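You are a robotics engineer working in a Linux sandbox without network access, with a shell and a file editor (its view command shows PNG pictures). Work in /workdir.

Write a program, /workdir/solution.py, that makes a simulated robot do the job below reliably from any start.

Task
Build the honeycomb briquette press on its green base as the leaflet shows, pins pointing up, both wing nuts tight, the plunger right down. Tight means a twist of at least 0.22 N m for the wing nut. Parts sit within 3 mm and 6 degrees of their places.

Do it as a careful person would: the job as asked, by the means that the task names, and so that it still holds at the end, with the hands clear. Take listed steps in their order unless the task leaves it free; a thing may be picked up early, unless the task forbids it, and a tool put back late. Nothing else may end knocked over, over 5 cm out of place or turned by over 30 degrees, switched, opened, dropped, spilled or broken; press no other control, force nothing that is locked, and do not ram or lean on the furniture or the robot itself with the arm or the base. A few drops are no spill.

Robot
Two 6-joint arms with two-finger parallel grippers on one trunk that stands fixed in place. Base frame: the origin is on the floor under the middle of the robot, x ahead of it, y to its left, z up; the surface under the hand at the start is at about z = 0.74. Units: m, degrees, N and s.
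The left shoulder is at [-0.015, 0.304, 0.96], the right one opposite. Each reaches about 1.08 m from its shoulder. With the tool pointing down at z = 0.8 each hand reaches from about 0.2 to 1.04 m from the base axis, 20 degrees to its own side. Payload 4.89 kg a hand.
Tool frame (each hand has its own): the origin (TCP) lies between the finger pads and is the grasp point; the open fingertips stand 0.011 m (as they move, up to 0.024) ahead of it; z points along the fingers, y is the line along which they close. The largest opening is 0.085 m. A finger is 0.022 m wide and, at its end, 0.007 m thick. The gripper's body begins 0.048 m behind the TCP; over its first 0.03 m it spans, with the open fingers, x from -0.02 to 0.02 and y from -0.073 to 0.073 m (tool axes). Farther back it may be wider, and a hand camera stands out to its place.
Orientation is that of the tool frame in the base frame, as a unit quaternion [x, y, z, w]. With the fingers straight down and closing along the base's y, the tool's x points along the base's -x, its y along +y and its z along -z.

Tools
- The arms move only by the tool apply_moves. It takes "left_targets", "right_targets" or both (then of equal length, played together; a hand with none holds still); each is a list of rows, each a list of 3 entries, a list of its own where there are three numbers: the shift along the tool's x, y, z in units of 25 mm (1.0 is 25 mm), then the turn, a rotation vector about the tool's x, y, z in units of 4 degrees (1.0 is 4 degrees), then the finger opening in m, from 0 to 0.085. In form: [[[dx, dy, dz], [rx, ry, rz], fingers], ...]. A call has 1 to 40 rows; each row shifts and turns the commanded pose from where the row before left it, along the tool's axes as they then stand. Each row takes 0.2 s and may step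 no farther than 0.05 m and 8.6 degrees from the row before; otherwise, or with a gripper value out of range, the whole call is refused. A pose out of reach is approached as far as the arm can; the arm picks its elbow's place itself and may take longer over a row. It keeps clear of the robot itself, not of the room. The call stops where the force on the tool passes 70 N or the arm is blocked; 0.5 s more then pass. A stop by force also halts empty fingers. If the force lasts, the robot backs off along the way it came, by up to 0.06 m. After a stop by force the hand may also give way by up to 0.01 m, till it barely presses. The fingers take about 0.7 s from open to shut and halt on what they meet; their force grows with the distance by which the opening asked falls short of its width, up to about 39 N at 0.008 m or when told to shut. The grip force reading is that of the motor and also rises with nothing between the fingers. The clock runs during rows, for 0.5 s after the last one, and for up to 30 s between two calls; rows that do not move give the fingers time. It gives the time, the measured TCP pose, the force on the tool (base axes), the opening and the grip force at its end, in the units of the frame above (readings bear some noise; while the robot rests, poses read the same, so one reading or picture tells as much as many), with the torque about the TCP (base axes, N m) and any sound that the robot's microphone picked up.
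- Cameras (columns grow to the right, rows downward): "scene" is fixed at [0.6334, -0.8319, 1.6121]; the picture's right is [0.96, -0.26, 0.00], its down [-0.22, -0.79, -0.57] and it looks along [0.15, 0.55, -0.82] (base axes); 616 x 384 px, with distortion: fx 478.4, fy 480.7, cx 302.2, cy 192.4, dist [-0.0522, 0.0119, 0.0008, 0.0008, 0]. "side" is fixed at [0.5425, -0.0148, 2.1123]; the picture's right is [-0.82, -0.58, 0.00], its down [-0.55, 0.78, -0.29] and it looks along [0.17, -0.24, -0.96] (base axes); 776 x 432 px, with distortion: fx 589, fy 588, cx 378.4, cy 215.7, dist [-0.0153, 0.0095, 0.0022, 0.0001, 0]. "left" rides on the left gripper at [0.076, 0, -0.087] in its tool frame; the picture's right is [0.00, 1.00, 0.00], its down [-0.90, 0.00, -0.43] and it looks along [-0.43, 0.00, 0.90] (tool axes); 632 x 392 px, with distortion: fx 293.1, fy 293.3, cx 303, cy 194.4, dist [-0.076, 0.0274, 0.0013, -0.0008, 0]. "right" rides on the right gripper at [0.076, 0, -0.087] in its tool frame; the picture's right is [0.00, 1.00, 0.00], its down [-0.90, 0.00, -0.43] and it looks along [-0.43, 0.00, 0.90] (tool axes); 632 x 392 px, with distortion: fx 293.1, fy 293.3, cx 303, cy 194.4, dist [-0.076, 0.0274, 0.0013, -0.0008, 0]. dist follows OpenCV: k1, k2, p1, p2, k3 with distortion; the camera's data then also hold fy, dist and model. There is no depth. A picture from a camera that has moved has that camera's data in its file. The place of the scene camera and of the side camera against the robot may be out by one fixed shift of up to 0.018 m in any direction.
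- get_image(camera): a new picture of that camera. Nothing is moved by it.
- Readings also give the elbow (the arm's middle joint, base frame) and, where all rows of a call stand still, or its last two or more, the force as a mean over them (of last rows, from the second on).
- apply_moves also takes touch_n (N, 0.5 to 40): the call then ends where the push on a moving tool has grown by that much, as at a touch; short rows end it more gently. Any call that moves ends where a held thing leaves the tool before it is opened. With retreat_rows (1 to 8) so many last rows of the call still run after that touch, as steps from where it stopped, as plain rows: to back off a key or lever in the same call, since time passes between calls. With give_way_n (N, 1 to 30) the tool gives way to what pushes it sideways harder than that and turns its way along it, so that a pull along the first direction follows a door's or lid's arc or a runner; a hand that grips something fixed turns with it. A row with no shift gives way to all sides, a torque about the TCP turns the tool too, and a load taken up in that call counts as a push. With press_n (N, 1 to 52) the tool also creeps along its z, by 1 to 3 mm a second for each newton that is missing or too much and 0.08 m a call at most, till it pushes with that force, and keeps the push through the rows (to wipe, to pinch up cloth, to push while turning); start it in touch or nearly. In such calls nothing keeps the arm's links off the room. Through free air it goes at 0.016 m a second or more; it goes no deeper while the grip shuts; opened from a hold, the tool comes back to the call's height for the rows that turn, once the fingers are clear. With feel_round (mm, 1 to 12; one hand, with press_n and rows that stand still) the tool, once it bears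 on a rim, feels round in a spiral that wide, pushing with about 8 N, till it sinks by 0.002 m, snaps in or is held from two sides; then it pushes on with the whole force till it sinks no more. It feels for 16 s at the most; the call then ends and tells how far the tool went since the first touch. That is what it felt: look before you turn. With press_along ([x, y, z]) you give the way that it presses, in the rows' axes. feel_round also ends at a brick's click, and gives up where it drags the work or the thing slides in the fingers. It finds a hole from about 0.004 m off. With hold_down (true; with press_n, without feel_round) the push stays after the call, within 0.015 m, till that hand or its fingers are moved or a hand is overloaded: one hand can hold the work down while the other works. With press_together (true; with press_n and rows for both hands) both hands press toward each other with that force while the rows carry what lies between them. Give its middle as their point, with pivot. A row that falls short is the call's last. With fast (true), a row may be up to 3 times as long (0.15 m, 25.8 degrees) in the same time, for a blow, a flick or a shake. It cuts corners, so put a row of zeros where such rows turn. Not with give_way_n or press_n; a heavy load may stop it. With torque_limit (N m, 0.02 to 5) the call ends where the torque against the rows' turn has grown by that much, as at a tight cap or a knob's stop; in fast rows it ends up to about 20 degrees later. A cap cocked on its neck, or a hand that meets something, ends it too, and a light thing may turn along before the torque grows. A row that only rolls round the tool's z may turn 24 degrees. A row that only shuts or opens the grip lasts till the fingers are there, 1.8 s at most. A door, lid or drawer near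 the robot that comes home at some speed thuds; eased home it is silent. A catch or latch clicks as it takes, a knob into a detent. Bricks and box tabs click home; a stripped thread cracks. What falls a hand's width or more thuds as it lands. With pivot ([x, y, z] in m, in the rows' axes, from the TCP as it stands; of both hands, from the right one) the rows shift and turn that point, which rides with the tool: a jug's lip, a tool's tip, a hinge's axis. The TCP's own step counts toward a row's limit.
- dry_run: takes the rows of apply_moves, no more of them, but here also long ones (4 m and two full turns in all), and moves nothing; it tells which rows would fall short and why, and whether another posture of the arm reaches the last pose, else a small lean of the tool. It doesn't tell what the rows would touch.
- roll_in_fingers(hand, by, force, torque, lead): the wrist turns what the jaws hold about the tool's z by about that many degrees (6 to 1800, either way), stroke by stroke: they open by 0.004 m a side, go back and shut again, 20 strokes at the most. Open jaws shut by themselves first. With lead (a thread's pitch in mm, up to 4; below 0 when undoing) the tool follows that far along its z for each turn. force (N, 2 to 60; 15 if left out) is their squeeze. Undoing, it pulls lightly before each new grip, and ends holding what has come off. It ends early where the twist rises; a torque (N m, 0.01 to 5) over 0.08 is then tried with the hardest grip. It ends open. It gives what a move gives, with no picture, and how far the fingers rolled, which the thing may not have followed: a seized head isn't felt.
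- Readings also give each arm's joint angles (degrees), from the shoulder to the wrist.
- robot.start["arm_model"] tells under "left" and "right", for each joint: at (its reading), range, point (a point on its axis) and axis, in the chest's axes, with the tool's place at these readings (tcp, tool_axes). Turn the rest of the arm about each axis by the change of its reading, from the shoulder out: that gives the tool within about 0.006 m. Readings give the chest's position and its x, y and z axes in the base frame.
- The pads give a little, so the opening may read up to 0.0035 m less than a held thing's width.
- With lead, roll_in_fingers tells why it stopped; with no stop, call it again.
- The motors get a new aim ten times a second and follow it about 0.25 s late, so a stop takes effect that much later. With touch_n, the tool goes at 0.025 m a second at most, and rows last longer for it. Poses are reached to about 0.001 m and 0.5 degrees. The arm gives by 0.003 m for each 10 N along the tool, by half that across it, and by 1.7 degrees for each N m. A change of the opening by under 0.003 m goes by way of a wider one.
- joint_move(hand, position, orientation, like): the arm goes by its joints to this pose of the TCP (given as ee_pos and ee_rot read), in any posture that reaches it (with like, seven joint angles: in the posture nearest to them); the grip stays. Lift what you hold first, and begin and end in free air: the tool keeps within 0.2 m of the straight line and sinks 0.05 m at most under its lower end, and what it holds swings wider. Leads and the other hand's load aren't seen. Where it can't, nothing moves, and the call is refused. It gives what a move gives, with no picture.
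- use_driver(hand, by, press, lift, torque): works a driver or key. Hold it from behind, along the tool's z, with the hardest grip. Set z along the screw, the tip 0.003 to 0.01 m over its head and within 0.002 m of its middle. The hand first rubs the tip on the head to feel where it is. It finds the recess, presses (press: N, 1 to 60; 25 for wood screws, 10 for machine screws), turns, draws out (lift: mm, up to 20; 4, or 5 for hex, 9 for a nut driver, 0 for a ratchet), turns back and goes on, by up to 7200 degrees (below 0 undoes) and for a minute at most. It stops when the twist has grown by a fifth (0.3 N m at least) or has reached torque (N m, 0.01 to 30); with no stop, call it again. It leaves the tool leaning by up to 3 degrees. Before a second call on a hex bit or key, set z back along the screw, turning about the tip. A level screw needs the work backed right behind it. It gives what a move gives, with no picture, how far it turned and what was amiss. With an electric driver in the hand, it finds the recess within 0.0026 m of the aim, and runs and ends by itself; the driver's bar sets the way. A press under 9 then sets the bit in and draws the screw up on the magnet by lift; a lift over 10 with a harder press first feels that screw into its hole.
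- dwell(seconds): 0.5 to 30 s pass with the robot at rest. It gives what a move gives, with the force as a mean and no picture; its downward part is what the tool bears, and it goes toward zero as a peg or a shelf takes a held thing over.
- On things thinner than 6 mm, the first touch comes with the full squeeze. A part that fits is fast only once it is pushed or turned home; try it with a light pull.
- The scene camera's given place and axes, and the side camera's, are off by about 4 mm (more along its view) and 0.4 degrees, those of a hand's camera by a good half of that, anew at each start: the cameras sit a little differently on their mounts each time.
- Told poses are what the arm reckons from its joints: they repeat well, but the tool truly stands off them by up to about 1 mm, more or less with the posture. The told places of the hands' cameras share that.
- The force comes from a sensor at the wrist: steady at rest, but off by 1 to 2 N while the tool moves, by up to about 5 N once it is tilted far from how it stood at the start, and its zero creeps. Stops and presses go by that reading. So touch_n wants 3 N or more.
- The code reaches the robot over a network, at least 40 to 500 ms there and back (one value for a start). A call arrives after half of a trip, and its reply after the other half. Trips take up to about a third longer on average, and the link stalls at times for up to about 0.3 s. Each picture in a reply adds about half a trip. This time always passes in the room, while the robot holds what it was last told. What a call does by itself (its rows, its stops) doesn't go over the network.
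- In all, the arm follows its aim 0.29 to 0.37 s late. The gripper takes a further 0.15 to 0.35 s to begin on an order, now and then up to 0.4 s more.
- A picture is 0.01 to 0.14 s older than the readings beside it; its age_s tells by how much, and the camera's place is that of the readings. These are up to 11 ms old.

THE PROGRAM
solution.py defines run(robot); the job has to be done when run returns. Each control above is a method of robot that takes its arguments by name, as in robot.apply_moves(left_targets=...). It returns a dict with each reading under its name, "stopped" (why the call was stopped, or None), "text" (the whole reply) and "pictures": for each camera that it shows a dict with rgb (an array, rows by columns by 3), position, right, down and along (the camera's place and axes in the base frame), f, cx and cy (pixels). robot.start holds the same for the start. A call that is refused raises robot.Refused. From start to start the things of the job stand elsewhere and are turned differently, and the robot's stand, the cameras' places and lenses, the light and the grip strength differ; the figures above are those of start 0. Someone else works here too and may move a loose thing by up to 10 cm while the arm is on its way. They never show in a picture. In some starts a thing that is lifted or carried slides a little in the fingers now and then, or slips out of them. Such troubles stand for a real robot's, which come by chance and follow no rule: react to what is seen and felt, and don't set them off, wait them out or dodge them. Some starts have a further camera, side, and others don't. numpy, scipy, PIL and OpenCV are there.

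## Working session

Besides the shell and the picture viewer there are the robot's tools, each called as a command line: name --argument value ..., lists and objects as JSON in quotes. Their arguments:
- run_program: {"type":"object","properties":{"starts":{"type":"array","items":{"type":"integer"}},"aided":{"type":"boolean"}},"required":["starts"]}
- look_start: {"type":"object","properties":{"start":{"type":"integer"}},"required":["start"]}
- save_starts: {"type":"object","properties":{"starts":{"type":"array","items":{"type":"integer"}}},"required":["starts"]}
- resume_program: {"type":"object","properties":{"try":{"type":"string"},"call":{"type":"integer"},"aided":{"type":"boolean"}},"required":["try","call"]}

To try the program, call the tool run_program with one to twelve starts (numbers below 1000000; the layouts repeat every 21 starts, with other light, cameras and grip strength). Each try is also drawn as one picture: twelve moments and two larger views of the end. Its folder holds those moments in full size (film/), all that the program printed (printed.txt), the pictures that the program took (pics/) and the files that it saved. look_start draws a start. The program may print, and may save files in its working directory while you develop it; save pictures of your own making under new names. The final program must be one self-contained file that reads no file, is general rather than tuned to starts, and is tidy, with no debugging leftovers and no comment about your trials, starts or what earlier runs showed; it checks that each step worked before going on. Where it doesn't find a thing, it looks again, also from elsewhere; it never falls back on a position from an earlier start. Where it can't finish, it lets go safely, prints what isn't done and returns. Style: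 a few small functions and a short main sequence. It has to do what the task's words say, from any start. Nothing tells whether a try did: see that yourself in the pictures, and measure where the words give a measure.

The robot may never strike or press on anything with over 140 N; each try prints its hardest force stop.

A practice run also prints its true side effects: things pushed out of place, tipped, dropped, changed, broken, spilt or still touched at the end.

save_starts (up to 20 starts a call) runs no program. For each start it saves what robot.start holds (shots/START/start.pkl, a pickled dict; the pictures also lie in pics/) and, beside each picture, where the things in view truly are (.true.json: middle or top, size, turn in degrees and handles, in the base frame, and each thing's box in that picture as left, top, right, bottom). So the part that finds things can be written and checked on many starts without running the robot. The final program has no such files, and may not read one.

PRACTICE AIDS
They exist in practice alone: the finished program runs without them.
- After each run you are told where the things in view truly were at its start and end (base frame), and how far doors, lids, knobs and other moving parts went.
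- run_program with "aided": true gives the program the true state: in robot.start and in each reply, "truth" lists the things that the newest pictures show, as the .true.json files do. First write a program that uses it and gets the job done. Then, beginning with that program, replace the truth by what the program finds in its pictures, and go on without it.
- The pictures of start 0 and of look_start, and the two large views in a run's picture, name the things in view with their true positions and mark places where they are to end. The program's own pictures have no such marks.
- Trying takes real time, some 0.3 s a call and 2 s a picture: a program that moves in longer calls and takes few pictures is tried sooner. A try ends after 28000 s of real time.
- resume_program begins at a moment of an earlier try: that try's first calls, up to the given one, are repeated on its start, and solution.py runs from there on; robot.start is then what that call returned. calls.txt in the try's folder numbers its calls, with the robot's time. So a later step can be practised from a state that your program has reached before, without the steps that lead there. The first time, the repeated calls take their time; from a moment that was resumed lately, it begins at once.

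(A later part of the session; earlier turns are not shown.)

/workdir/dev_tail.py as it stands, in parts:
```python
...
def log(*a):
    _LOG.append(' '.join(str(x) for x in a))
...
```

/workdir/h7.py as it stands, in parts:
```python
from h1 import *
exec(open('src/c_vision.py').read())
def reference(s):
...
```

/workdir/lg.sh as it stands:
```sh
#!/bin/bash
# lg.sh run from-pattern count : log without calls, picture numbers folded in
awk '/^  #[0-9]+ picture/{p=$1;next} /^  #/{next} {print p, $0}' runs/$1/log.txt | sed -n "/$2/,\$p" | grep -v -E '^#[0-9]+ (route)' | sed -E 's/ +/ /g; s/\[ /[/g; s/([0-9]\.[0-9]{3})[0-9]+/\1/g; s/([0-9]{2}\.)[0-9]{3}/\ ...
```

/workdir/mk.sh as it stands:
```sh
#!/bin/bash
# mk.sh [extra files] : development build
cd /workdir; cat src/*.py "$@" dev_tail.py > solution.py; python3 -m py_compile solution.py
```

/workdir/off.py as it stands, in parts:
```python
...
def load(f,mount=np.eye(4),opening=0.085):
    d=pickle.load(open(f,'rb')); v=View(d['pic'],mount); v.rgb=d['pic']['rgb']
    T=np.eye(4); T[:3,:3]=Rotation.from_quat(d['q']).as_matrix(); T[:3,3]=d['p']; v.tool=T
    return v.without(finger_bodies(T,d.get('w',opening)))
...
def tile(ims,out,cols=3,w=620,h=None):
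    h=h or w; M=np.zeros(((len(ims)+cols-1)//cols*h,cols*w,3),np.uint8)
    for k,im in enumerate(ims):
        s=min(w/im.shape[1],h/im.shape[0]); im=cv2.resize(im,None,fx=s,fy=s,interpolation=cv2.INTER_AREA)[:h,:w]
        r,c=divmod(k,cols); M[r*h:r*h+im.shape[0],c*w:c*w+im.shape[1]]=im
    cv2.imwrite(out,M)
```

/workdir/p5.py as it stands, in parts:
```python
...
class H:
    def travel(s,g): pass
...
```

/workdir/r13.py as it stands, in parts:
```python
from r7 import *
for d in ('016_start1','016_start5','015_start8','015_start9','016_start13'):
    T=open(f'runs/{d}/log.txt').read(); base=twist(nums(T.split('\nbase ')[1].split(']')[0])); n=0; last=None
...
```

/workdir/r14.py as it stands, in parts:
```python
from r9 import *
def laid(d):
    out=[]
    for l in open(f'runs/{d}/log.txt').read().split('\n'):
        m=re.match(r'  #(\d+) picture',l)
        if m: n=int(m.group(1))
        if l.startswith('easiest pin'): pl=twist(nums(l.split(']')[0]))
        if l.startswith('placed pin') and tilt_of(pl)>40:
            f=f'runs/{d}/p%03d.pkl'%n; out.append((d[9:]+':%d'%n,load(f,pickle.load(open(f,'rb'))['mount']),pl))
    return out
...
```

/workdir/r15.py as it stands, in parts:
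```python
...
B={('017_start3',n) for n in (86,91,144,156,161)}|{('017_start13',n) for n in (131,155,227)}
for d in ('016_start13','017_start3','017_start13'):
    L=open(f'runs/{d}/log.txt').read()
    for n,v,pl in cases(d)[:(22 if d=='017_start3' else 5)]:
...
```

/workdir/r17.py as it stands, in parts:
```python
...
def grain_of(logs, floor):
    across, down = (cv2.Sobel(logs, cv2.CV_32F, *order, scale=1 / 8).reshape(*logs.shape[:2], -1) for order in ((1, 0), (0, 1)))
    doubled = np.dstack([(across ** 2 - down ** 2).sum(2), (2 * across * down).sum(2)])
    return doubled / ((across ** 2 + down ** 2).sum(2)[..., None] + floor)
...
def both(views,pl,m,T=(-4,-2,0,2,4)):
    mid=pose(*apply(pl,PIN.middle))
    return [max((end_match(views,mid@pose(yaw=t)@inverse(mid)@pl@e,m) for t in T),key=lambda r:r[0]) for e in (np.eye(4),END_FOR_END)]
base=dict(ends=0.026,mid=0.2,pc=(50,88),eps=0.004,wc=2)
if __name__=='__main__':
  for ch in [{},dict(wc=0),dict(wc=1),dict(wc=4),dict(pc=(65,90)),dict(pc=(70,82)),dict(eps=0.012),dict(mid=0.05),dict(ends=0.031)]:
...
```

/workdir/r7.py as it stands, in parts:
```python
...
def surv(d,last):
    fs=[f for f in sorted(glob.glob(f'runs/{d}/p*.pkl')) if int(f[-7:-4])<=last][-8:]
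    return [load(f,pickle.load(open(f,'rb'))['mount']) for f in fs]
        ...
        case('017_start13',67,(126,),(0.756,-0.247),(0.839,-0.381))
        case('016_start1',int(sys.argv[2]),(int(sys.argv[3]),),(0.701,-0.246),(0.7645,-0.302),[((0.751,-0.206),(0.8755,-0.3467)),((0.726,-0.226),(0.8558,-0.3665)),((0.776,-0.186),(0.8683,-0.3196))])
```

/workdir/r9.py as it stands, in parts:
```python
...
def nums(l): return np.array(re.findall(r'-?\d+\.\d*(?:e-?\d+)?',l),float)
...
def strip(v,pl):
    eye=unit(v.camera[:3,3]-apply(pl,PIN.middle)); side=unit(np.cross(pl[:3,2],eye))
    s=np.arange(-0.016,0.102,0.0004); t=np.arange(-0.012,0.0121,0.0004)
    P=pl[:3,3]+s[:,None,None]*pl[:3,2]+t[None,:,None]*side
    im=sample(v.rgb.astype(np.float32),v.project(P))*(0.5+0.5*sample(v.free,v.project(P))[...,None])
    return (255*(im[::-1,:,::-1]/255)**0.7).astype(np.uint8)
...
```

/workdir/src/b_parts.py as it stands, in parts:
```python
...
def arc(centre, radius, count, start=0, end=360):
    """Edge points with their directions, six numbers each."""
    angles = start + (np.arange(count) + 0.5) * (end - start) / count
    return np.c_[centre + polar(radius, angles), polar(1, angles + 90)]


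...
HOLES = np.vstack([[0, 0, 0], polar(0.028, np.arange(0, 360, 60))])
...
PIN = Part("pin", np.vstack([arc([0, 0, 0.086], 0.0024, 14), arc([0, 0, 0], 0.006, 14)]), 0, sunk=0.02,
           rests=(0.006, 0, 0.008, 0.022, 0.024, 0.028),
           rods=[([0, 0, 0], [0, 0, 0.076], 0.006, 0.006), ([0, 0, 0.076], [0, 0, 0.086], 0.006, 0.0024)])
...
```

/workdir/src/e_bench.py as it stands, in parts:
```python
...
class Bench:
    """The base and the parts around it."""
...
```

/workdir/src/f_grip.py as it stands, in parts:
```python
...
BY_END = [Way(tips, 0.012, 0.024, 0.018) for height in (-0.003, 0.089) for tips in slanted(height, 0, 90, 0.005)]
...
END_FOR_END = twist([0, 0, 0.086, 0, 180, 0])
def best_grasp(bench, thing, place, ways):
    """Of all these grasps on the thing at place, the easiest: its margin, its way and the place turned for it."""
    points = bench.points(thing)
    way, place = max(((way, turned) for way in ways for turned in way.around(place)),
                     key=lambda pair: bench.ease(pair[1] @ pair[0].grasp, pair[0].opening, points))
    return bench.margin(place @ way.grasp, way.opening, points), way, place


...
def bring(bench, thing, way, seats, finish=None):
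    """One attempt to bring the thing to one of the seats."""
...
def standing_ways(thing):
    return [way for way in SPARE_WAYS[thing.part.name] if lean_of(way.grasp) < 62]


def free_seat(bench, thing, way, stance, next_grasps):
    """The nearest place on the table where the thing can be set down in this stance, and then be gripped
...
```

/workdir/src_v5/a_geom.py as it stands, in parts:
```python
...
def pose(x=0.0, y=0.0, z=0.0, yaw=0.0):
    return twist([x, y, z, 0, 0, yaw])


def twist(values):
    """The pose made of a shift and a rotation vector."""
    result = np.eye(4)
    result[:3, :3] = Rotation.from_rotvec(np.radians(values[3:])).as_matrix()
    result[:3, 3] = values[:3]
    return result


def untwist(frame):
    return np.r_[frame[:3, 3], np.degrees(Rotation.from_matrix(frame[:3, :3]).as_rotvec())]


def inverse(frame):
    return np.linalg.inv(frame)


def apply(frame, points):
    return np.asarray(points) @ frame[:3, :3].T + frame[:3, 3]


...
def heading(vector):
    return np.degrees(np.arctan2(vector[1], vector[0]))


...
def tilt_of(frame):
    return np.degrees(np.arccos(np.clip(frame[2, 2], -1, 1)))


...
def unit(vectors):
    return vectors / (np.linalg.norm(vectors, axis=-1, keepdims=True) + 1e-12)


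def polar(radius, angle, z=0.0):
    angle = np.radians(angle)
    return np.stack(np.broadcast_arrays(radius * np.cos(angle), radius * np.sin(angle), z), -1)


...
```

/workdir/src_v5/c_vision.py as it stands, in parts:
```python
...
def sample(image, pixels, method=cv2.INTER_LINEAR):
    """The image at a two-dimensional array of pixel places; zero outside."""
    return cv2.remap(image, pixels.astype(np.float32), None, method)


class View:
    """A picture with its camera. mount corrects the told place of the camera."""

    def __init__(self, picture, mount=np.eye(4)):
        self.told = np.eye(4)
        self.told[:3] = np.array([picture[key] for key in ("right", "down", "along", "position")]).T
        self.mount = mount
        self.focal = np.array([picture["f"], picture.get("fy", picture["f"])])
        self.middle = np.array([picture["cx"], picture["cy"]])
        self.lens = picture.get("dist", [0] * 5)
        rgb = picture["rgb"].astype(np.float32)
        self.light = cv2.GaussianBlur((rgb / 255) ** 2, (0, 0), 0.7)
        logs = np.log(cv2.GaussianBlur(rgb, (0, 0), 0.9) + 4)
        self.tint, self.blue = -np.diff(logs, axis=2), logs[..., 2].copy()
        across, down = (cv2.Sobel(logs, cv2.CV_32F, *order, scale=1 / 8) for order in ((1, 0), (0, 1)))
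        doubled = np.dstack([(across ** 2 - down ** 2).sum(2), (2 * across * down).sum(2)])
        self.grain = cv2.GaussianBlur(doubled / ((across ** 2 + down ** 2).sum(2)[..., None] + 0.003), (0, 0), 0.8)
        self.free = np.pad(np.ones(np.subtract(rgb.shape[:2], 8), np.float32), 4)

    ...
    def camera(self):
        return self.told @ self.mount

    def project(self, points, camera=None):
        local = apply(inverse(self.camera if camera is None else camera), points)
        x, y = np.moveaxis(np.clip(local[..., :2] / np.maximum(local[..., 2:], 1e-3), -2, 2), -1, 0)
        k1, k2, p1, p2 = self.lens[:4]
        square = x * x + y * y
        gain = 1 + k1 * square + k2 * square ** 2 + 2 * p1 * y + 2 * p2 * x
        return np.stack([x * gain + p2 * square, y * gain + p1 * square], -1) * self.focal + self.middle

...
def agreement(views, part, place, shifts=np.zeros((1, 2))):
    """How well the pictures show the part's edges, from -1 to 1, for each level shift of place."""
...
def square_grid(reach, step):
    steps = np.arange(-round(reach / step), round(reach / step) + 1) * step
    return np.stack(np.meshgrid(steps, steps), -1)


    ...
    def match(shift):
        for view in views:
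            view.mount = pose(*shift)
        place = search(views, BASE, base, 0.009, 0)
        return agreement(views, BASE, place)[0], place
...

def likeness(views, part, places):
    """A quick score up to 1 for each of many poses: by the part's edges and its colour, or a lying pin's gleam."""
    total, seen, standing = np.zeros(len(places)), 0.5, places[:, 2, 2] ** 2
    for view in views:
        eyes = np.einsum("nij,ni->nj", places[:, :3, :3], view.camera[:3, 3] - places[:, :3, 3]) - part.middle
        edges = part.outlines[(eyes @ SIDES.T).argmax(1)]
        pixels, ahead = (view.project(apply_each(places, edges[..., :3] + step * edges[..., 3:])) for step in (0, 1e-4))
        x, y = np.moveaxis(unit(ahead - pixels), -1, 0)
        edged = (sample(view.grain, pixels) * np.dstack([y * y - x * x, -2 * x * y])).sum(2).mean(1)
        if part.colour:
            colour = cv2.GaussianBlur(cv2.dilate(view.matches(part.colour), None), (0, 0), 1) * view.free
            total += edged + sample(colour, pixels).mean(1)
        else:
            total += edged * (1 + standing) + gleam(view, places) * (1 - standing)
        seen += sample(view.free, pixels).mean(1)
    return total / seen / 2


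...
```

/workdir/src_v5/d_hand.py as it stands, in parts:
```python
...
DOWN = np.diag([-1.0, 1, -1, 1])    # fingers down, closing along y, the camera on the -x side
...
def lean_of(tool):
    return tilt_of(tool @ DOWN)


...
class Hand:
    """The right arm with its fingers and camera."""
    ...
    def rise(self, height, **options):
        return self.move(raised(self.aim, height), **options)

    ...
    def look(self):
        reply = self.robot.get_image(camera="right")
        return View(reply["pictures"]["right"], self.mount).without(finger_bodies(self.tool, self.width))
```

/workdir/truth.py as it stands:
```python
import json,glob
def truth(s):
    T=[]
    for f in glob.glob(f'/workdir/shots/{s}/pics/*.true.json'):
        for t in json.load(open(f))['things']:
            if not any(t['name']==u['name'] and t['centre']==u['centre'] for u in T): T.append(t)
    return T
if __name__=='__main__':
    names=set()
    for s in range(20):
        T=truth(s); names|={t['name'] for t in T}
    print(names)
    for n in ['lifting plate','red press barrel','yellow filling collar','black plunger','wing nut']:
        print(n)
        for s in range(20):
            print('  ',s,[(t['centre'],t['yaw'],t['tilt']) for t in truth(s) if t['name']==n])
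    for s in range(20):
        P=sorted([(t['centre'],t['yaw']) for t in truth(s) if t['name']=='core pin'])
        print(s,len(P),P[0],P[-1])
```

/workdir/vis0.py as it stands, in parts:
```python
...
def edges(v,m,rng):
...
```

```bash
cd /workdir && ./lg.sh 018_start4 'DROPPED' 600 150 | grep -E 'review|spot|TROUBLE|shove|GIVE' | tail -n +13 | head -24; grep -n -B3 'GIVE UP' runs/018_start4/log.txt | cut -c1-260; python3 - <<'E'
import cv2
im=cv2.imread('runs/018_start4/film.png'); print(im.shape)
E
ls runs/018_start4/film | head -20
```

```text
#955 spot pin [0.38 0.38 0.38 0.23] 0.39 [0.947 -0.594 0.748 25. -82. 27.] tilt 85 -> [0.947 -0.594 0.748 25. -82. 27.]
#971 spot pin [0.38 0.37 0.32 0.32] 0.5 [0.949 -0.590 0.749 28. -83. 29.] tilt 87 -> [0.949 -0.590 0.749 28. -83. 29.]
#971 TROUBLE pin the fingers met something
#994 spot pin [0.23 0.19 0.17 0.16] 0.33 [0.924 -0.624 0.746 -3.995 -52. -8.037 ] tilt 53 -> [0.924 -0.624 0.746 -3.995 -52. -8.037 ]
#1010 spot pin [0.2 0.19 0.19 0.18] 0.51 [0.860 -0.674 0.752 -105. -39. -101.] tilt 93 -> [0.860 -0.674 0.752 -105. -39. -101.]
#1010 TROUBLE pin the fingers met something
#1033 spot pin [0.25 0.22 0.2 0.2 ] 0.33 [0.952 -0.598 0.758 41. -91. 36.] tilt 98 -> [0.952 -0.598 0.758 41. -91. 36.]
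#1049 spot pin [0.18 0.13 0.12 0.12] 0.43 [0.867 -0.690 0.748 -96. -41. -102.] tilt 87 -> [0.867 -0.690 0.748 -96. -41. -102.]
#1065 spot pin [0.1 0.03 0.02 -0.11] 0.49 [0.956 -0.600 0.753 36. -88. 34.] tilt 94 -> [0.956 -0.600 0.753 36. -88. 34.]
#1065 TROUBLE pin the fingers met something
#1088 spot pin [0.17 0.11 0.1 0.1 ] 0.34 [0.926 -0.649 0.747 -7.432 -47. -16.] tilt 48 -> [0.926 -0.649 0.747 -7.432 -47. -16.]
#1104 spot pin [0.12 0.06 0.06 0.05] 0.3 [0.829 -0.551 0.747 -9.138 -17. -55.] tilt 19 -> [0.829 -0.551 0.747 -9.138 -17. -55.]
#1120 spot pin [0.19 0.14 0.14 0.09] 0.37 [0.808 -0.521 0.746 4.848 -2.613 123.] tilt 5 -> [0.808 -0.521 0.746 4.848 -2.613 123.]
#1136 spot pin [0.38 0.04 0.02 0.02] 0.33 [0.803 -0.542 0.825 -154. -75. -19.] tilt 165 -> [0.897 -0.381 0.740 0. 0. 0.189]
#1141 TROUBLE pin it is no longer there
#1159 spot pin [0.25 0.22 0.22 0.21] 0.34 [0.938 -0.642 0.744 -3.916 -51. -8.136] tilt 51 -> [0.938 -0.642 0.744 -3.916 -51. -8.136]
#1175 spot pin [0.34 0.32 0.31 0.3 ] 0.41 [0.796 -0.286 0.831 -74. -124. -26.] tilt 141 -> [0.796 -0.286 0.831 -74. -124. -26.]
#1191 spot pin [0.35 0.33 0.32 0.32] 0.39 [0.806 -0.517 0.745 -22. -35. -61.] tilt 39 -> [0.806 -0.517 0.745 -22. -35. -61.]
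#1207 spot pin [0.37 0.37 0.31 0.29] 0.38 [0.826 -0.489 0.816 97. -123. 23.] tilt 153 -> [0.826 -0.489 0.816 97. -123. 23.]
#1207 TROUBLE pin the fingers did not close on it properly
#1231 spot pin [0.24 0.21 0.21 0.21] 0.32 [0.929 -0.646 0.748 -3.599 -51. -7.421] tilt 52 -> [0.929 -0.646 0.748 -3.599 -51. -7.421]
#1247 spot pin [0.38 0.37 0.37 0.34] 0.34 [0.689 -0.477 0.818 -14. -151. -3.525] tilt 152 -> [0.647 -0.165 0.762 0. 0. -0.077]
#1263 spot pin [-0.1 -0.11 -0.11 -0.14] 0.37 [0.874 -0.297 0.772 30. -79. 33.] tilt 83 -> [0.874 -0.297 0.772 30. -79. 33.]
#1279 spot pin [0.32 0.26 0.05 0.03] 0.35 [0.874 -0.297 0.773 29. -80. 32.] tilt 84 -> [0.874 -0.297 0.773 29. -80. 32.]
2154-spot pin [ 0.11  0.07  0.01 -0.  ] 0.44 [  1.01    -0.5114   0.8106 168.1822 -11.8294  55.4506] tilt 144 -> [  1.01    -0.5114   0.8106 168.1822 -11.8294  55.4506]
2155-shove pin -0.11826068341451433 [  1.0324  -0.4883   0.7645 179.5564 -12.6294   0.    ] [  1.0237  -0.5497   0.7645 179.5564 -12.6294   0.    ]
2156-  #1839 apply 37  t5538.8 [0.9767, -0.4773, 0.7894] F [2.2, -0.3, 0.9] T [-0.07, 0.36, 0.01] w 0.0 35.1 q6 175.2 
2157:GIVE UP the hand did not get to its goal
(1000, 1280, 3)
00_0s.png
01_117s.png
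02_264s.png
03_517s.png
04_1031s.png
05_1428s.png
06_1766s.png
07_2410s.png
08_3370s.png
09_4174s.png
10_4906s.png
11_5541s.png
```

```bash
cd /workdir && ./lg.sh 018_start4 'DROPPED' 600 150 | grep -B4 -A2 -E 'review' | head -12;  ./lg.sh 018_start4 'DROPPED' 600 150 | awk -F'[# ]' '$2>880 && $2<940' | grep -v easiest; python3 - <<'E'
import pickle,cv2,glob,numpy as np
from off import *
ims=[]
for s,n in ((4,955),(2,9999),(3,9999),(13,9999)):
    fs=sorted([f for f in glob.glob(f'runs/018_start{s}/p*.pkl') if int(f.split('/p')[-1][:-4])<=n],key=lambda f:int(f.split('/p')[-1][:-4]))
    v=load(fs[-4],pickle.load(open(fs[-4],'rb'))['mount']); u=v.project(np.array([0.813,-0.375,0.81])).astype(int)
    im=v.rgb[max(u[1]-70,0):u[1]+70,u[0]-70:u[0]+70,::-1]; ims.append(cv2.resize((255*(im/255.)**0.7).astype(np.uint8),None,fx=3,fy=3,interpolation=cv2.INTER_CUBIC))
tile(ims,'v/a.png',4,420,420)
E
```

```text
#911 easiest pin [0.786 -0.367 0.748 0. 0. -74.] margin -0.001 roll -69
#916 in hand pin [0.57 0.24 0.29 0.36] [-0.2 -0.6 -0.1 | -0.0 -0.0 0.0] w 0.011 grip [0.000, -0.000, 0.085, -0.131, -179., -0.208]
#916 lowered [0.1 -0.1 0.2 | 0.3 -0.0 0.1] [1.6 0.6 1.8] [-0.11 0.22 -0.01]
#923 placed pin [0.744] [0.5 0.3 0.4 | 0.2 -0.3 0.2]
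#939 review [0.59 0.82 0.88 0.77 0.44 0.4 0.55 0.5 0.12 0.48 0.22 0.43 0.55]
#955 spot pin [0.38 0.38 0.38 0.23] 0.39 [0.947 -0.594 0.748 25. -82. 27.] tilt 85 -> [0.947 -0.594 0.748 25. -82. 27.]
#971 spot pin [0.38 0.37 0.32 0.32] 0.5 [0.949 -0.590 0.749 28. -83. 29.] tilt 87 -> [0.949 -0.590 0.749 28. -83. 29.]
#906 placed pin [0.734] [-1.3 0.8 0.1 | -0.1 -0.2 0.1]
#906 take pin [0.715 -0.502 0.740 0. 0. -44.] margin 0.015 lean 0 way [0. 0. 0.061 0. 0. 0. ]
#911 relook pin [0.495] [0.6 -1.5 0.0 | 0.0 0.0 -0.6]
#916 in hand pin [0.57 0.24 0.29 0.36] [-0.2 -0.6 -0.1 | -0.0 -0.0 0.0] w 0.011 grip [0.000, -0.000, 0.085, -0.131, -179., -0.208]
#916 lowered [0.1 -0.1 0.2 | 0.3 -0.0 0.1] [1.6 0.6 1.8] [-0.11 0.22 -0.01]
#923 placed pin [0.744] [0.5 0.3 0.4 | 0.2 -0.3 0.2]
#939 review [0.59 0.82 0.88 0.77 0.44 0.4 0.55 0.5 0.12 0.48 0.22 0.43 0.55]
```

View /workdir/v/a.png

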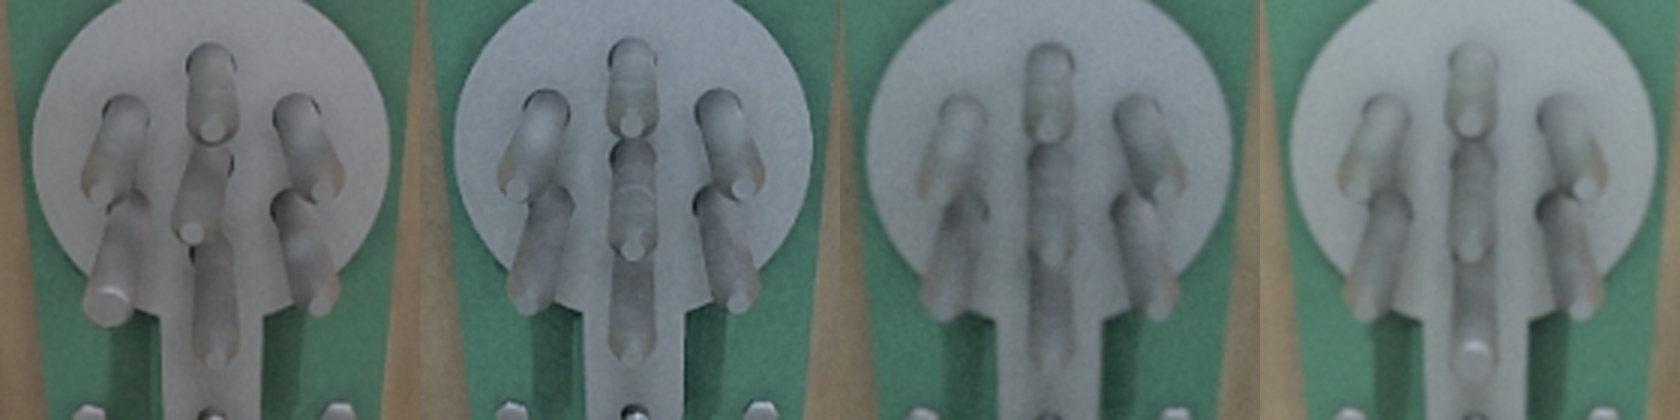

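```bash
cd /workdir && cat > x6.py <<'E'


# ---- experiment: pictures over the ends of laid pins
def run(robot):
    hand = Hand(robot); bench = Bench(hand)
    rng = np.random.default_rng(int(bench.pins[0].place[0, 3] * 1e6))
    for pin in (bench.pins[0], bench.pins[-1]):
        ways = [w for w in standing_ways(pin) if 40 < lean_of(w.grasp) < 50]
        margin, way, place = best_grasp(bench, pin, pin.place, ways)
        if margin < 0: continue
        stance = min((twist([0, 0, 0, 0, lean, 0]) for lean in (90, -90)), key=lambda at: lean_of(at @ way.grasp))
        old = pin.place; pin.place = bench.table @ pose(*polar(0.13, rng.uniform(0, 360)))
        seat = free_seat(bench, pin, way, stance, [BY_END]); pin.place = old
        bring(bench, pin, way, [seat])
        if not pin.fallen: continue
        pin.lost = False
        points = bench.points(None); hand.opening = 0.06
        for yaw, ends in ((90, (0, 1)), (270, (1, 0)), (0, (0,)), (180, (1,))):
            for end in ends:
                spot = apply(pin.place, [0, 0, 0.086 * end])
                tools = [pose(*spot, heading(pin.place[:3, 2]) + yaw) @ pose(0.066, 0, h) @ DOWN for h in np.arange(0.04, 0.2, 0.015)]
                good = [t for t in tools if bench.margin(t, 0.06, points) > 0.004]
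                if good:
                    hand.travel(good[0]); hand.look(); log('END', yaw, end, '%.3f' % (good[0][2, 3] - spot[2]), untwist(pin.place).round(5).tolist())
    hand.rise(0.1)
E
./mk.sh x6.py
```

```text
(no output)
```

run_program --starts '[13,3,9,6,17]'

```text
start 13: the program ran to its end; ended at 221 s after 77 calls; force stops 0; side effects: none; picture: runs/019_start13/film.png
truly, at the start (base frame, m): lifting plate middle [0.867, -0.166, 0.757], turned -43.0 degrees; core pin middle [0.785, -0.233, 0.789], turned -155.0 degrees; core pin middle [0.756, -0.247, 0.789], turned -155.0 degrees; core pin middle [0.727, -0.261, 0.789], turned -155.0 degrees; core pin middle [0.698, -0.274, 0.789], turned -155.0 degrees; core pin middle [0.669, -0.288, 0.789], turned -155.0 degrees; core pin middle [0.64, -0.302, 0.789], turned -155.0 degrees; core pin middle [0.612, -0.315, 0.789], turned -155.0 degrees; red press barrel middle [0.588, -0.46, 0.775], turned -52.0 degrees; yellow filling collar middle [1.008, -0.302, 0.757], turned 122.0 degrees; black plunger middle [0.776, -0.625, 0.811], turned -97.0 degrees; wing nut middle [0.969, -0.488, 0.752], turned -90.0 degrees; wing nut middle [0.94, -0.408, 0.752], turned 156.0 degrees; white geared roller middle [0.472, -0.57, 0.769], turned 135.0 degrees; red geared roller middle [0.409, -0.523, 0.769], turned -45.0 degrees; yellow guard plate middle [0.545, -0.608, 0.781], turned -135.0 degrees
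truly, at the end (base frame, m): lifting plate middle [0.867, -0.166, 0.757], turned -43.0 degrees; core pin middle [0.658, -0.387, 0.746], turned 44.0 degrees; core pin middle [0.756, -0.247, 0.789], turned -155.0 degrees; core pin middle [0.727, -0.261, 0.789], turned -155.0 degrees; core pin middle [0.698, -0.274, 0.789], turned -155.0 degrees; core pin middle [0.669, -0.288, 0.789], turned -155.0 degrees; core pin middle [0.64, -0.302, 0.789], turned -155.0 degrees; core pin middle [0.727, -0.516, 0.746], turned 104.0 degrees; red press barrel middle [0.588, -0.46, 0.775], turned -52.0 degrees; yellow filling collar middle [1.008, -0.302, 0.757], turned 122.0 degrees; black plunger middle [0.776, -0.625, 0.811], turned -97.0 degrees; wing nut middle [0.969, -0.488, 0.752], turned -90.0 degrees; wing nut middle [0.94, -0.408, 0.752], turned 156.0 degrees; pin block middle [0.698, -0.274, 0.752], turned -155.0 degrees; yellow guard plate middle [0.545, -0.608, 0.781], turned -135.0 degrees; white geared roller middle [0.472, -0.57, 0.769], turned 135.0 degrees

start 3: the program ran to its end; ended at 231 s after 75 calls; force stops 0; side effects: none; picture: runs/019_start3/film.png
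truly, at the start (base frame, m): lifting plate middle [0.889, -0.197, 0.757], turned -44.0 degrees; core pin middle [0.742, -0.182, 0.789], turned -129.0 degrees; core pin middle [0.722, -0.207, 0.789], turned -129.0 degrees; core pin middle [0.702, -0.232, 0.789], turned -129.0 degrees; core pin middle [0.681, -0.257, 0.789], turned -129.0 degrees; core pin middle [0.661, -0.282, 0.789], turned -129.0 degrees; core pin middle [0.641, -0.307, 0.789], turned -129.0 degrees; core pin middle [0.621, -0.331, 0.789], turned -129.0 degrees; red press barrel middle [0.628, -0.49, 0.775], turned -57.0 degrees; yellow filling collar middle [1.019, -0.331, 0.757], turned -134.0 degrees; black plunger middle [0.793, -0.61, 0.811], turned 23.0 degrees; wing nut middle [0.899, -0.498, 0.752], turned -18.0 degrees; wing nut middle [0.883, -0.427, 0.752], turned -127.0 degrees; red geared roller middle [0.409, -0.523, 0.769], turned -45.0 degrees; white geared roller middle [0.472, -0.57, 0.769], turned 135.0 degrees; roller cradle middle [0.441, -0.546, 0.746], turned -135.0 degrees
truly, at the end (base frame, m): lifting plate middle [0.889, -0.197, 0.757], turned -44.0 degrees; core pin middle [0.937, -0.447, 0.746], turned -167.0 degrees; core pin middle [0.722, -0.207, 0.789], turned -129.0 degrees; core pin middle [0.702, -0.232, 0.789], turned -129.0 degrees; core pin middle [0.681, -0.257, 0.789], turned -129.0 degrees; core pin middle [0.661, -0.282, 0.789], turned -129.0 degrees; core pin middle [0.641, -0.307, 0.789], turned -129.0 degrees; core pin middle [0.671, -0.373, 0.746], turned 135.0 degrees; red press barrel middle [0.628, -0.49, 0.775], turned -57.0 degrees; yellow filling collar middle [1.019, -0.331, 0.757], turned -134.0 degrees; black plunger middle [0.793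, -0.61, 0.811], turned 23.0 degrees; wing nut middle [0.899, -0.498, 0.752], turned -18.0 degrees; wing nut middle [0.883, -0.427, 0.752], turned -127.0 degrees; press leaflet middle [1.046, -0.607, 0.873], turned -135.0 degrees; plate rest middle [0.889, -0.197, 0.747], turned -134.0 degrees; pin block middle [0.682, -0.257, 0.752], turned -129.0 degrees

start 9: the program ran to its end; ended at 93 s after 29 calls; force stops 0; side effects: none; picture: runs/019_start9/film.png
truly, at the start (base frame, m): lifting plate middle [0.884, -0.176, 0.757], turned -45.0 degrees; core pin middle [0.757, -0.182, 0.789], turned -111.0 degrees; core pin middle [0.746, -0.212, 0.789], turned -111.0 degrees; core pin middle [0.734, -0.242, 0.789], turned -111.0 degrees; core pin middle [0.723, -0.271, 0.789], turned -111.0 degrees; core pin middle [0.711, -0.301, 0.789], turned -111.0 degrees; core pin middle [0.7, -0.331, 0.789], turned -111.0 degrees; core pin middle [0.688, -0.361, 0.789], turned -111.0 degrees; red press barrel middle [0.638, -0.454, 0.775], turned 139.0 degrees; yellow filling collar middle [1.03, -0.323, 0.757], turned -145.0 degrees; black plunger middle [0.802, -0.553, 0.811], turned 29.0 degrees; wing nut middle [0.943, -0.395, 0.752], turned -76.0 degrees; wing nut middle [0.846, -0.443, 0.752], turned -104.0 degrees; red geared roller middle [0.409, -0.523, 0.769], turned -45.0 degrees; white geared roller middle [0.472, -0.57, 0.769], turned 135.0 degrees; yellow guard plate middle [0.545, -0.608, 0.781], turned -135.0 degrees
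truly, at the end (base frame, m): lifting plate middle [0.884, -0.176, 0.757], turned -45.0 degrees; core pin middle [0.757, -0.182, 0.789], turned -111.0 degrees; core pin middle [0.746, -0.212, 0.789], turned -111.0 degrees; core pin middle [0.734, -0.242, 0.789], turned -111.0 degrees; core pin middle [0.723, -0.271, 0.789], turned -111.0 degrees; core pin middle [0.711, -0.301, 0.789], turned -111.0 degrees; core pin middle [0.7, -0.331, 0.789], turned -111.0 degrees; core pin middle [0.692, -0.357, 0.789], turned -116.0 degrees; red press barrel middle [0.638, -0.454, 0.775], turned 139.0 degrees; yellow filling collar middle [1.03, -0.323, 0.757], turned -145.0 degrees; black plunger middle [0.802, -0.553, 0.811], turned 29.0 degrees; wing nut middle [0.943, -0.395, 0.752], turned -76.0 degrees; wing nut middle [0.846, -0.443, 0.752], turned -104.0 degrees; pin block middle [0.723, -0.271, 0.752], turned -111.0 degrees; yellow guard plate middle [0.545, -0.608, 0.781], turned -135.0 degrees; yellow guard plate middle [0.58, -0.643, 0.781], turned -135.0 degrees
pin: it slipped out of the fingers

start 6: the program ran to its end; ended at 261 s after 77 calls; force stops 0; side effects: none; picture: runs/019_start6/film.png
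truly, at the start (base frame, m): lifting plate middle [0.85, -0.158, 0.757], turned -43.0 degrees; core pin middle [0.724, -0.184, 0.789], turned -137.0 degrees; core pin middle [0.7, -0.206, 0.789], turned -137.0 degrees; core pin middle [0.677, -0.227, 0.789], turned -137.0 degrees; core pin middle [0.654, -0.249, 0.789], turned -137.0 degrees; core pin middle [0.63, -0.271, 0.789], turned -137.0 degrees; core pin middle [0.607, -0.293, 0.789], turned -137.0 degrees; core pin middle [0.584, -0.315, 0.789], turned -137.0 degrees; red press barrel middle [0.596, -0.472, 0.775], turned -42.0 degrees; yellow filling collar middle [0.992, -0.339, 0.757], turned 130.0 degrees; black plunger middle [0.782, -0.618, 0.811], turned -100.0 degrees; wing nut middle [0.918, -0.436, 0.752], turned -168.0 degrees; wing nut middle [0.843, -0.494, 0.752], turned 28.0 degrees; red geared roller middle [0.409, -0.523, 0.769], turned -45.0 degrees; white geared roller middle [0.472, -0.57, 0.769], turned 135.0 degrees; roller cradle middle [0.441, -0.546, 0.746], turned -135.0 degrees
truly, at the end (base frame, m): lifting plate middle [0.85, -0.158, 0.757], turned -43.0 degrees; core pin middle [0.718, -0.276, 0.746], turned -25.0 degrees; core pin middle [0.7, -0.206, 0.789], turned -137.0 degrees; core pin middle [0.677, -0.227, 0.789], turned -137.0 degrees; core pin middle [0.654, -0.249, 0.789], turned -137.0 degrees; core pin middle [0.63, -0.271, 0.789], turned -137.0 degrees; core pin middle [0.607, -0.293, 0.789], turned -137.0 degrees; core pin middle [0.697, -0.269, 0.746], turned 136.0 degrees; red press barrel middle [0.596, -0.472, 0.775], turned -42.0 degrees; yellow filling collar middle [0.992, -0.339, 0.757], turned 130.0 degrees; black plunger middle [0.782, -0.618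, 0.811], turned -100.0 degrees; wing nut middle [0.918, -0.436, 0.752], turned -168.0 degrees; wing nut middle [0.843, -0.494, 0.752], turned 28.0 degrees; pin block middle [0.654, -0.249, 0.752], turned -137.0 degrees; plate rest middle [0.85, -0.158, 0.747], turned -133.0 degrees; yellow guard plate middle [0.545, -0.608, 0.781], turned -135.0 degrees

start 17: the program ran to its end; ended at 269 s after 89 calls; force stops 0; side effects: none; picture: runs/019_start17/film.png
truly, at the start (base frame, m): lifting plate middle [0.88, -0.163, 0.757], turned -39.0 degrees; core pin middle [0.79, -0.233, 0.789], turned -160.0 degrees; core pin middle [0.76, -0.244, 0.789], turned -160.0 degrees; core pin middle [0.73, -0.256, 0.789], turned -160.0 degrees; core pin middle [0.7, -0.267, 0.789], turned -160.0 degrees; core pin middle [0.67, -0.278, 0.789], turned -160.0 degrees; core pin middle [0.64, -0.289, 0.789], turned -160.0 degrees; core pin middle [0.61, -0.3, 0.789], turned -160.0 degrees; red press barrel middle [0.586, -0.451, 0.775], turned -34.0 degrees; yellow filling collar middle [1.007, -0.341, 0.757], turned -169.0 degrees; black plunger middle [0.757, -0.589, 0.811], turned -175.0 degrees; wing nut middle [0.87, -0.455, 0.752], turned 42.0 degrees; wing nut middle [0.82, -0.495, 0.752], turned 178.0 degrees; yellow guard plate middle [0.545, -0.608, 0.781], turned -135.0 degrees; yellow guard plate middle [0.58, -0.643, 0.781], turned -135.0 degrees; white geared roller middle [0.472, -0.57, 0.769], turned 135.0 degrees
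truly, at the end (base frame, m): lifting plate middle [0.88, -0.163, 0.757], turned -39.0 degrees; core pin middle [0.809, -0.537, 0.746], turned -134.0 degrees; core pin middle [0.76, -0.244, 0.789], turned -160.0 degrees; core pin middle [0.73, -0.256, 0.789], turned -160.0 degrees; core pin middle [0.7, -0.267, 0.789], turned -160.0 degrees; core pin middle [0.67, -0.278, 0.789], turned -160.0 degrees; core pin middle [0.64, -0.289, 0.789], turned -160.0 degrees; core pin middle [0.713, -0.332, 0.746], turned -15.0 degrees; red press barrel middle [0.586, -0.448, 0.775], turned -33.0 degrees; yellow filling collar middle [1.007, -0.341, 0.757], turned -169.0 degrees; black plunger middle [0.757, -0.589, 0.811], turned -175.0 degrees; wing nut middle [0.87, -0.455, 0.752], turned 42.0 degrees; wing nut middle [0.82, -0.495, 0.752], turned 178.0 degrees; press leaflet middle [1.069, -0.595, 0.873], turned -135.0 degrees; silver hopper middle [0.661, -0.725, 0.775], turned -135.0 degrees; yellow guard plate middle [0.58, -0.643, 0.781], turned -135.0 degrees
```

```bash
cd /workdir && cat > r18.py <<'E'
from r17 import *
def ends(d):
    out={}
    for l in open(f'runs/{d}/log.txt').read().split('\n'):
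        m=re.match(r'  #(\d+) picture',l)
        if m: n=int(m.group(1))
        if l.startswith('END'):
            w=l.split(); f=f'runs/{d}/p%03d.pkl'%n; key=l[l.index('['):]
            out.setdefault(key,[]).append((int(w[1]),int(w[2]),float(w[3]),load(f,pickle.load(open(f,'rb'))['mount'])))
    return [(twist(np.array(eval(k))),V) for k,V in out.items()]
E=[c for s in (13,3,6,17) for c in ends(f'019_start{s}')]
if __name__=='__main__':
    ims=[]
    for pl,V in E:
        R=[np.subtract(*[r[0] for r in both([v],pl,base)]) for *_,v in V]
        a,b=both([v for *_,v in V],pl,base)
        print(' '.join('%d/%d/%.2f:%+.0f'%(y,e,h,100*r) for (y,e,h,v),r in zip(V,R)),'| all %.2f %+.3f'%(a[0],a[0]-b[0]),untwist(inverse(pl)@a[1])[:3]*1e3)
        for y,e,h,v in V:
            im=strip(v,pl).copy(); cv2.putText(im,'%d/%d'%(y,e),(2,150),0,0.4,(0,255,255),1); ims.append(im)
    tile(ims,'v/a.png',22,70,330)
E
OMP_NUM_THREADS=1 python3 r18.py
```

```text
90/0/0.10:+4 90/1/0.07:+3 270/1/0.06:+3 270/0/0.06:+6 0/0/0.04:+6 180/1/0.04:+3 | all 0.38 +0.022 [0.  0.5 0. ]
90/0/0.12:+6 90/1/0.04:+1 270/1/0.10:+2 270/0/0.10:+7 0/0/0.06:+7 180/1/0.06:+4 | all 0.39 +0.040 [ 0.  -0.5  0.5]
90/0/0.07:+5 90/1/0.12:+5 270/1/0.04:+5 270/0/0.10:+6 0/0/0.07:+6 180/1/0.06:+3 | all 0.39 +0.052 [-0.  -1.5  1. ]
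90/0/0.06:+10 90/1/0.06:+8 0/0/0.06:+8 180/1/0.04:+8 | all 0.42 +0.079 [-0.     -5.516   0.1665]
90/0/0.07:+8 90/1/0.12:+3 270/1/0.04:+2 270/0/0.10:+4 0/0/0.04:+1 180/1/0.04:-1 | all 0.27 +0.033 [-0.   0.5  0. ]
90/0/0.04:+4 90/1/0.04:+1 270/0/0.12:+2 0/0/0.04:+4 180/1/0.12:+1 | all 0.23 +0.010 [-0.     -8.5216  0.4904]
90/0/0.07:+7 90/1/0.07:+8 0/0/0.04:+8 180/1/0.07:+5 | all 0.39 +0.076 [0.  2.  1.5]
90/0/0.16:+7 90/1/0.16:+3 270/1/0.06:+5 270/0/0.06:+10 0/0/0.16:+6 180/1/0.13:+4 | all 0.41 +0.061 [ -0.    2.  -10.5]
```

View /workdir/v/a.png

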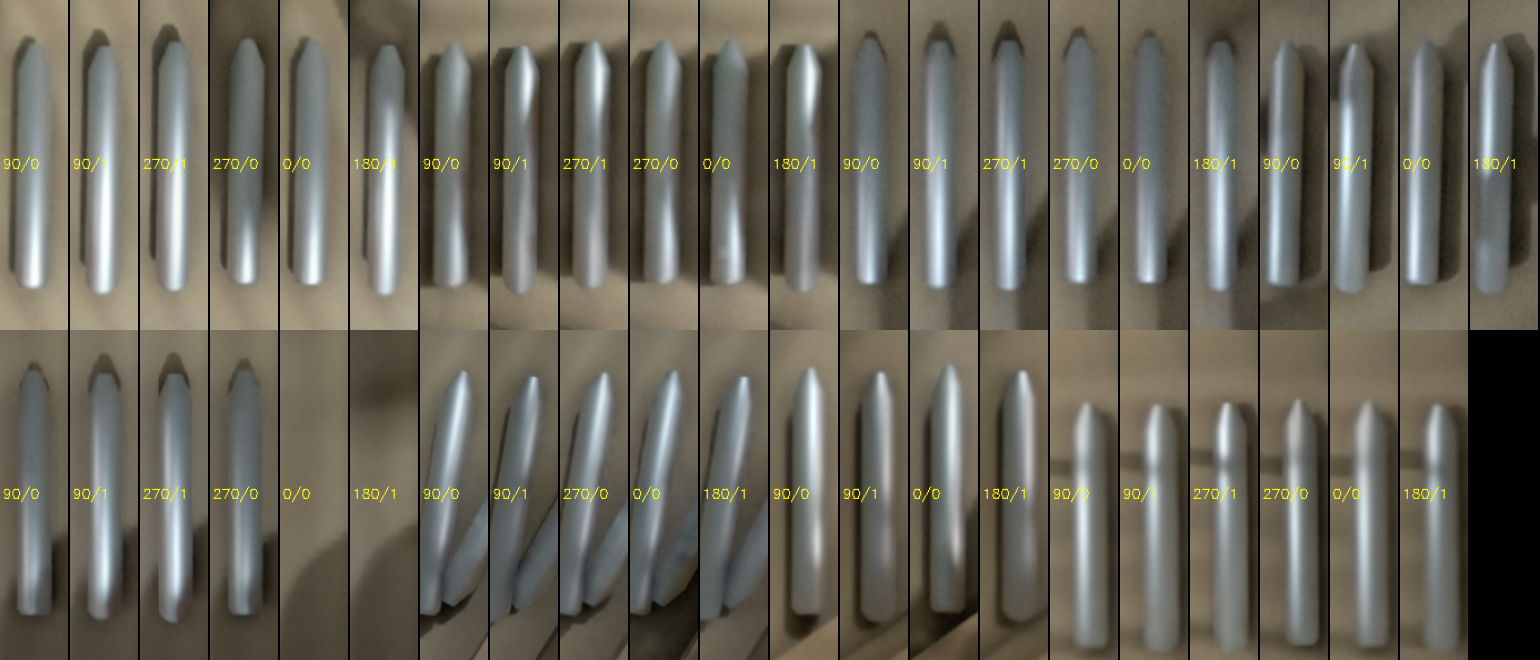

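```bash
cd /workdir && python3 - <<'E'
p='src/c_vision.py'; s=open(p).read()
s=s.replace('''class View:
''','''def grain_of(image, floor):
    """The direction of the edge at each pixel, as a vector at twice its angle; shorter for faint edges."""
    across, down = (np.atleast_3d(cv2.Sobel(image, cv2.CV_32F, *order, scale=1 / 8)) for order in ((1, 0), (0, 1)))
    doubled = np.dstack([(across ** 2 - down ** 2).sum(2), (2 * across * down).sum(2)])
    return doubled / ((across ** 2 + down ** 2).sum(2)[..., None] + floor)


class View:
''')
a=s.index("        across, down = (cv2.Sobel(logs"); b=s.index("        self.free = np.pad")
s=s[:a]+"        self.grain = cv2.GaussianBlur(grain_of(logs, 0.003), (0, 0), 0.8)\n"+s[b:]
s=s.replace('''def likeness(views''','''def match_ends(view, place):
    """Slides a pin along and across its length to where its ends fit the edges and greyness: (score, pose)."""
    along, across = np.arange(-0.06, 0.1461, 0.0005)[:, None, None], np.arange(-0.017, 0.0171, 0.0005)[:, None]
    side = unit(np.cross(place[:3, 2], view.camera[:3, 3] - apply(place, PIN.middle)))
    cells = place[:3, 3] + along * place[:3, 2] + across * side
    pixels = view.project(cells)
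    grey = -sample(view.tint, pixels).sum(2)
    seen = np.dstack([grain_of(np.log(sample(view.light, pixels) + 0.003), 0.008),
                      np.interp(grey, np.percentile(grey, (50, 88)), (0, 1))]) * sample(view.free, pixels)[..., None]
    hull = np.vstack([arc(rod[end], rod[end + 2], 24)[:, :3] for rod in PIN.rods for end in (0, 1)])
    hull = cv2.convexHull((16 * view.project(apply(place, hull))).astype(np.int32))
    shape = cv2.GaussianBlur(sample(cv2.fillConvexPoly(0 * view.free, hull, 1, shift=4), pixels), (0, 0), 0.8)
    model = np.dstack([grain_of(shape, 0.05), 2 * (shape - cv2.GaussianBlur(shape, (0, 0), 3))])
    model = (model * np.where(abs(along - 0.043) > 0.026, 1, 0.2))[100:-100, 13:-13]
    scores = cv2.matchTemplate(seen.astype(np.float32), model.astype(np.float32), cv2.TM_CCORR)
    best = np.unravel_index(scores.argmax(), scores.shape)
    return scores[best] / (abs(model).sum() + 1e-6), pose(*cells[best] - cells[100, 13]) @ place


def likeness(views''')
open(p,'w').write(s)
E
cat > r19.py <<'E'
from r18 import *
from r7 import surv
def two(v,pl,T=(-4,-2,0,2,4)):
    mid=pose(*apply(pl,PIN.middle))
    return [max(match_ends(v,mid@pose(yaw=t)@inverse(mid)@pl@e)[0] for t in T) for e in (np.eye(4),END_FOR_END)]
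for pl,V in E: print(' '.join('%.2f%+.0f'%(r[0],100*(r[0]-r[1])) for r in [two(v,pl) for *_,v in V]))
ims=[]
for s in (2,3,13,4):
    d=f'018_start{s}'; out=[]
    for l in open(f'runs/{d}/log.txt').read().split('\n'):
        m=re.match(r'  #(\d+) picture',l)
        if m: n=int(m.group(1))
        if l.startswith('easiest pin'): pl=twist(nums(l.split(']')[0]))
        if l.startswith('placed pin') and tilt_of(pl)<40 and pl[2,3]<0.744:
            f=f'runs/{d}/p%03d.pkl'%n; v=load(f,pickle.load(open(f,'rb'))['mount']); r=two(v,pl,[0]); out.append('%d: %.2f%+.0f'%(n,r[0],100*(r[0]-r[1])))
            im=strip(v,pl).copy(); cv2.putText(im,str(n),(2,150),0,0.45,(0,255,255),1); ims.append(im)
    print(d,out)
tile(ims,'v/a.png',20,80,380)
LEANS=[twist([0,0,0,*t,0]) for t in square_grid(3,1.5).reshape(-1,2) if np.hypot(*t)<3.5]
for d,ns in (('018_start4',(939,544)),('016_start1',(101,145,206)),('016_start13',(67,83,184)),('016_start5',(166,233))):
    T=open(f'runs/{d}/log.txt').read(); base=twist(nums(T.split('\nbase ')[1].split(']')[0]))
    for n in ns:
        fs=sorted([f for f in glob.glob(f'runs/{d}/p*.pkl') if int(f.split('/p')[-1][:-4])<=n],key=lambda f:int(f.split('/p')[-1][:-4]))[-8:]
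        V=[load(f,pickle.load(open(f,'rb'))['mount']) for f in fs]; t=time.time()
        print(d,n,np.round([max(agreement(V,PIN,base@pose(*h[:2],-0.004)@L@pose(z=-0.01))[0] for L in LEANS) for h in HOLES],2),'%.1fs'%(time.time()-t))
E
OMP_NUM_THREADS=1 python3 r19.py
```

```text
0.39+4 0.39+3 0.36+3 0.42+6 0.39+6 0.39+3
0.43+6 0.37+1 0.39+2 0.42+7 0.42+7 0.37+4
0.39+5 0.36+5 0.37+6 0.39+6 0.39+6 0.36+3
0.42+10 0.43+8 0.40+7 0.42+8
0.42+8 0.38+3 0.36+2 0.41+4 0.06+0 0.07-1
0.24+3 0.21+1 0.23+1 0.23+3 0.23+1
0.38+7 0.42+8 0.36+8 0.38+5
0.41+7 0.40+3 0.41+5 0.44+10 0.39+6 0.39+4
018_start2 ['375: 0.10-1', '492: 0.20+3']
018_start3 ['538: 0.20+6']
018_start13 ['305: 0.07-3', '381: 0.11-3', '499: 0.20+2']
018_start4 ['117: 0.17-3', '483: 0.23+3', '906: 0.25+4']
018_start4 939 [0.22 0.43 0.51 0.56 0.55 0.48 0.23] 0.8s
018_start4 544 [0.15 0.35 0.44 0.1  0.54 0.51 0.21] 0.9s
016_start1 101 [0.23 0.19 0.19 0.21 0.22 0.2  0.18] 0.8s
016_start1 145 [0.19 0.16 0.15 0.15 0.18 0.16 0.44] 0.8s
016_start1 206 [0.18 0.42 0.15 0.17 0.17 0.5  0.42] 0.8s
016_start13 67 [0.25 0.21 0.22 0.24 0.24 0.23 0.21] 0.9s
016_start13 83 [0.25 0.2  0.21 0.23 0.23 0.23 0.21] 0.8s
016_start13 184 [0.48 0.45 0.16 0.18 0.18 0.49 0.44] 0.8s
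016_start5 166 [0.2  0.39 0.16 0.19 0.51 0.48 0.39] 0.8s
016_start5 233 [0.43 0.4  0.45 0.51 0.52 0.49 0.39] 0.9s
```

View /workdir/v/a.png

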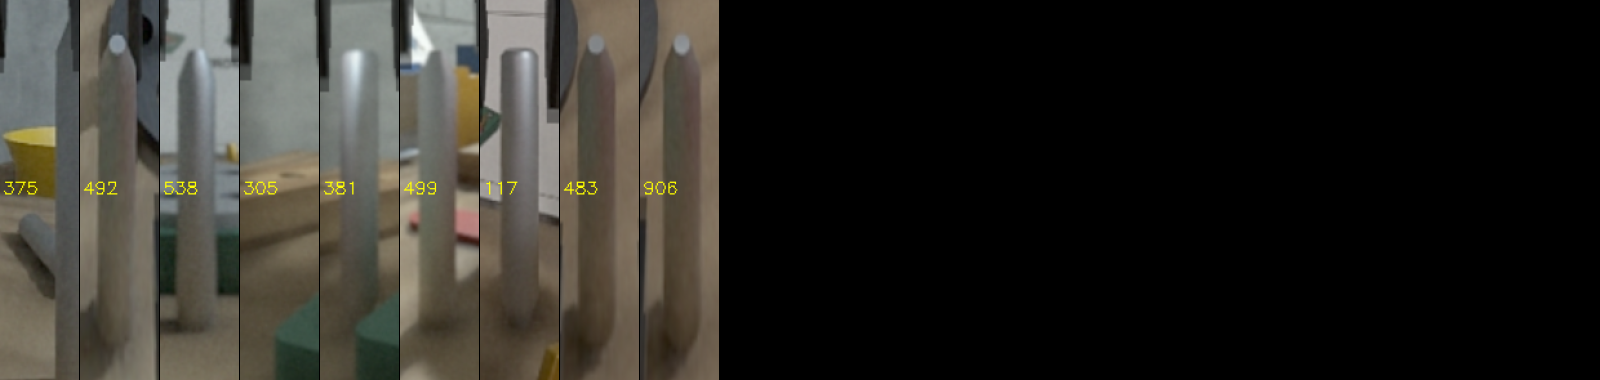

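```bash
cd /workdir && python3 - <<'E'
s=open('r19.py').read()
s=s[:s.index('def two')]+s[s.index('LEANS='):].replace('square_grid(3,1.5)','square_grid(4.5,1.5)').replace('<3.5','<5.5').replace("-0.004)@L@pose(z=-0.01)","-0.007)@L@pose(z=-0.007)").replace('(939,544)','(939,955,544)')
open('r20.py','w').write(s.replace('from r18 import *','from r9 import *'))
E
OMP_NUM_THREADS=1 python3 r20.py
```

```text
018_start4 939 [0.43 0.43 0.51 0.56 0.55 0.48 0.23] 1.9s
018_start4 955 [0.43 0.43 0.49 0.54 0.55 0.49 0.21] 1.9s
018_start4 544 [0.35 0.35 0.44 0.11 0.54 0.51 0.21] 1.9s
016_start1 101 [0.23 0.19 0.2  0.22 0.22 0.2  0.18] 1.9s
016_start1 145 [0.19 0.17 0.18 0.17 0.18 0.15 0.44] 1.9s
016_start1 206 [0.18 0.42 0.18 0.16 0.17 0.5  0.42] 1.9s
016_start13 67 [0.25 0.21 0.22 0.24 0.24 0.23 0.22] 1.9s
016_start13 83 [0.24 0.21 0.22 0.24 0.23 0.23 0.21] 1.9s
016_start13 184 [0.48 0.45 0.18 0.19 0.18 0.49 0.44] 1.9s
016_start5 166 [0.2  0.39 0.17 0.19 0.51 0.48 0.39] 1.9s
016_start5 233 [0.43 0.4  0.45 0.51 0.52 0.49 0.39] 2.0s
```

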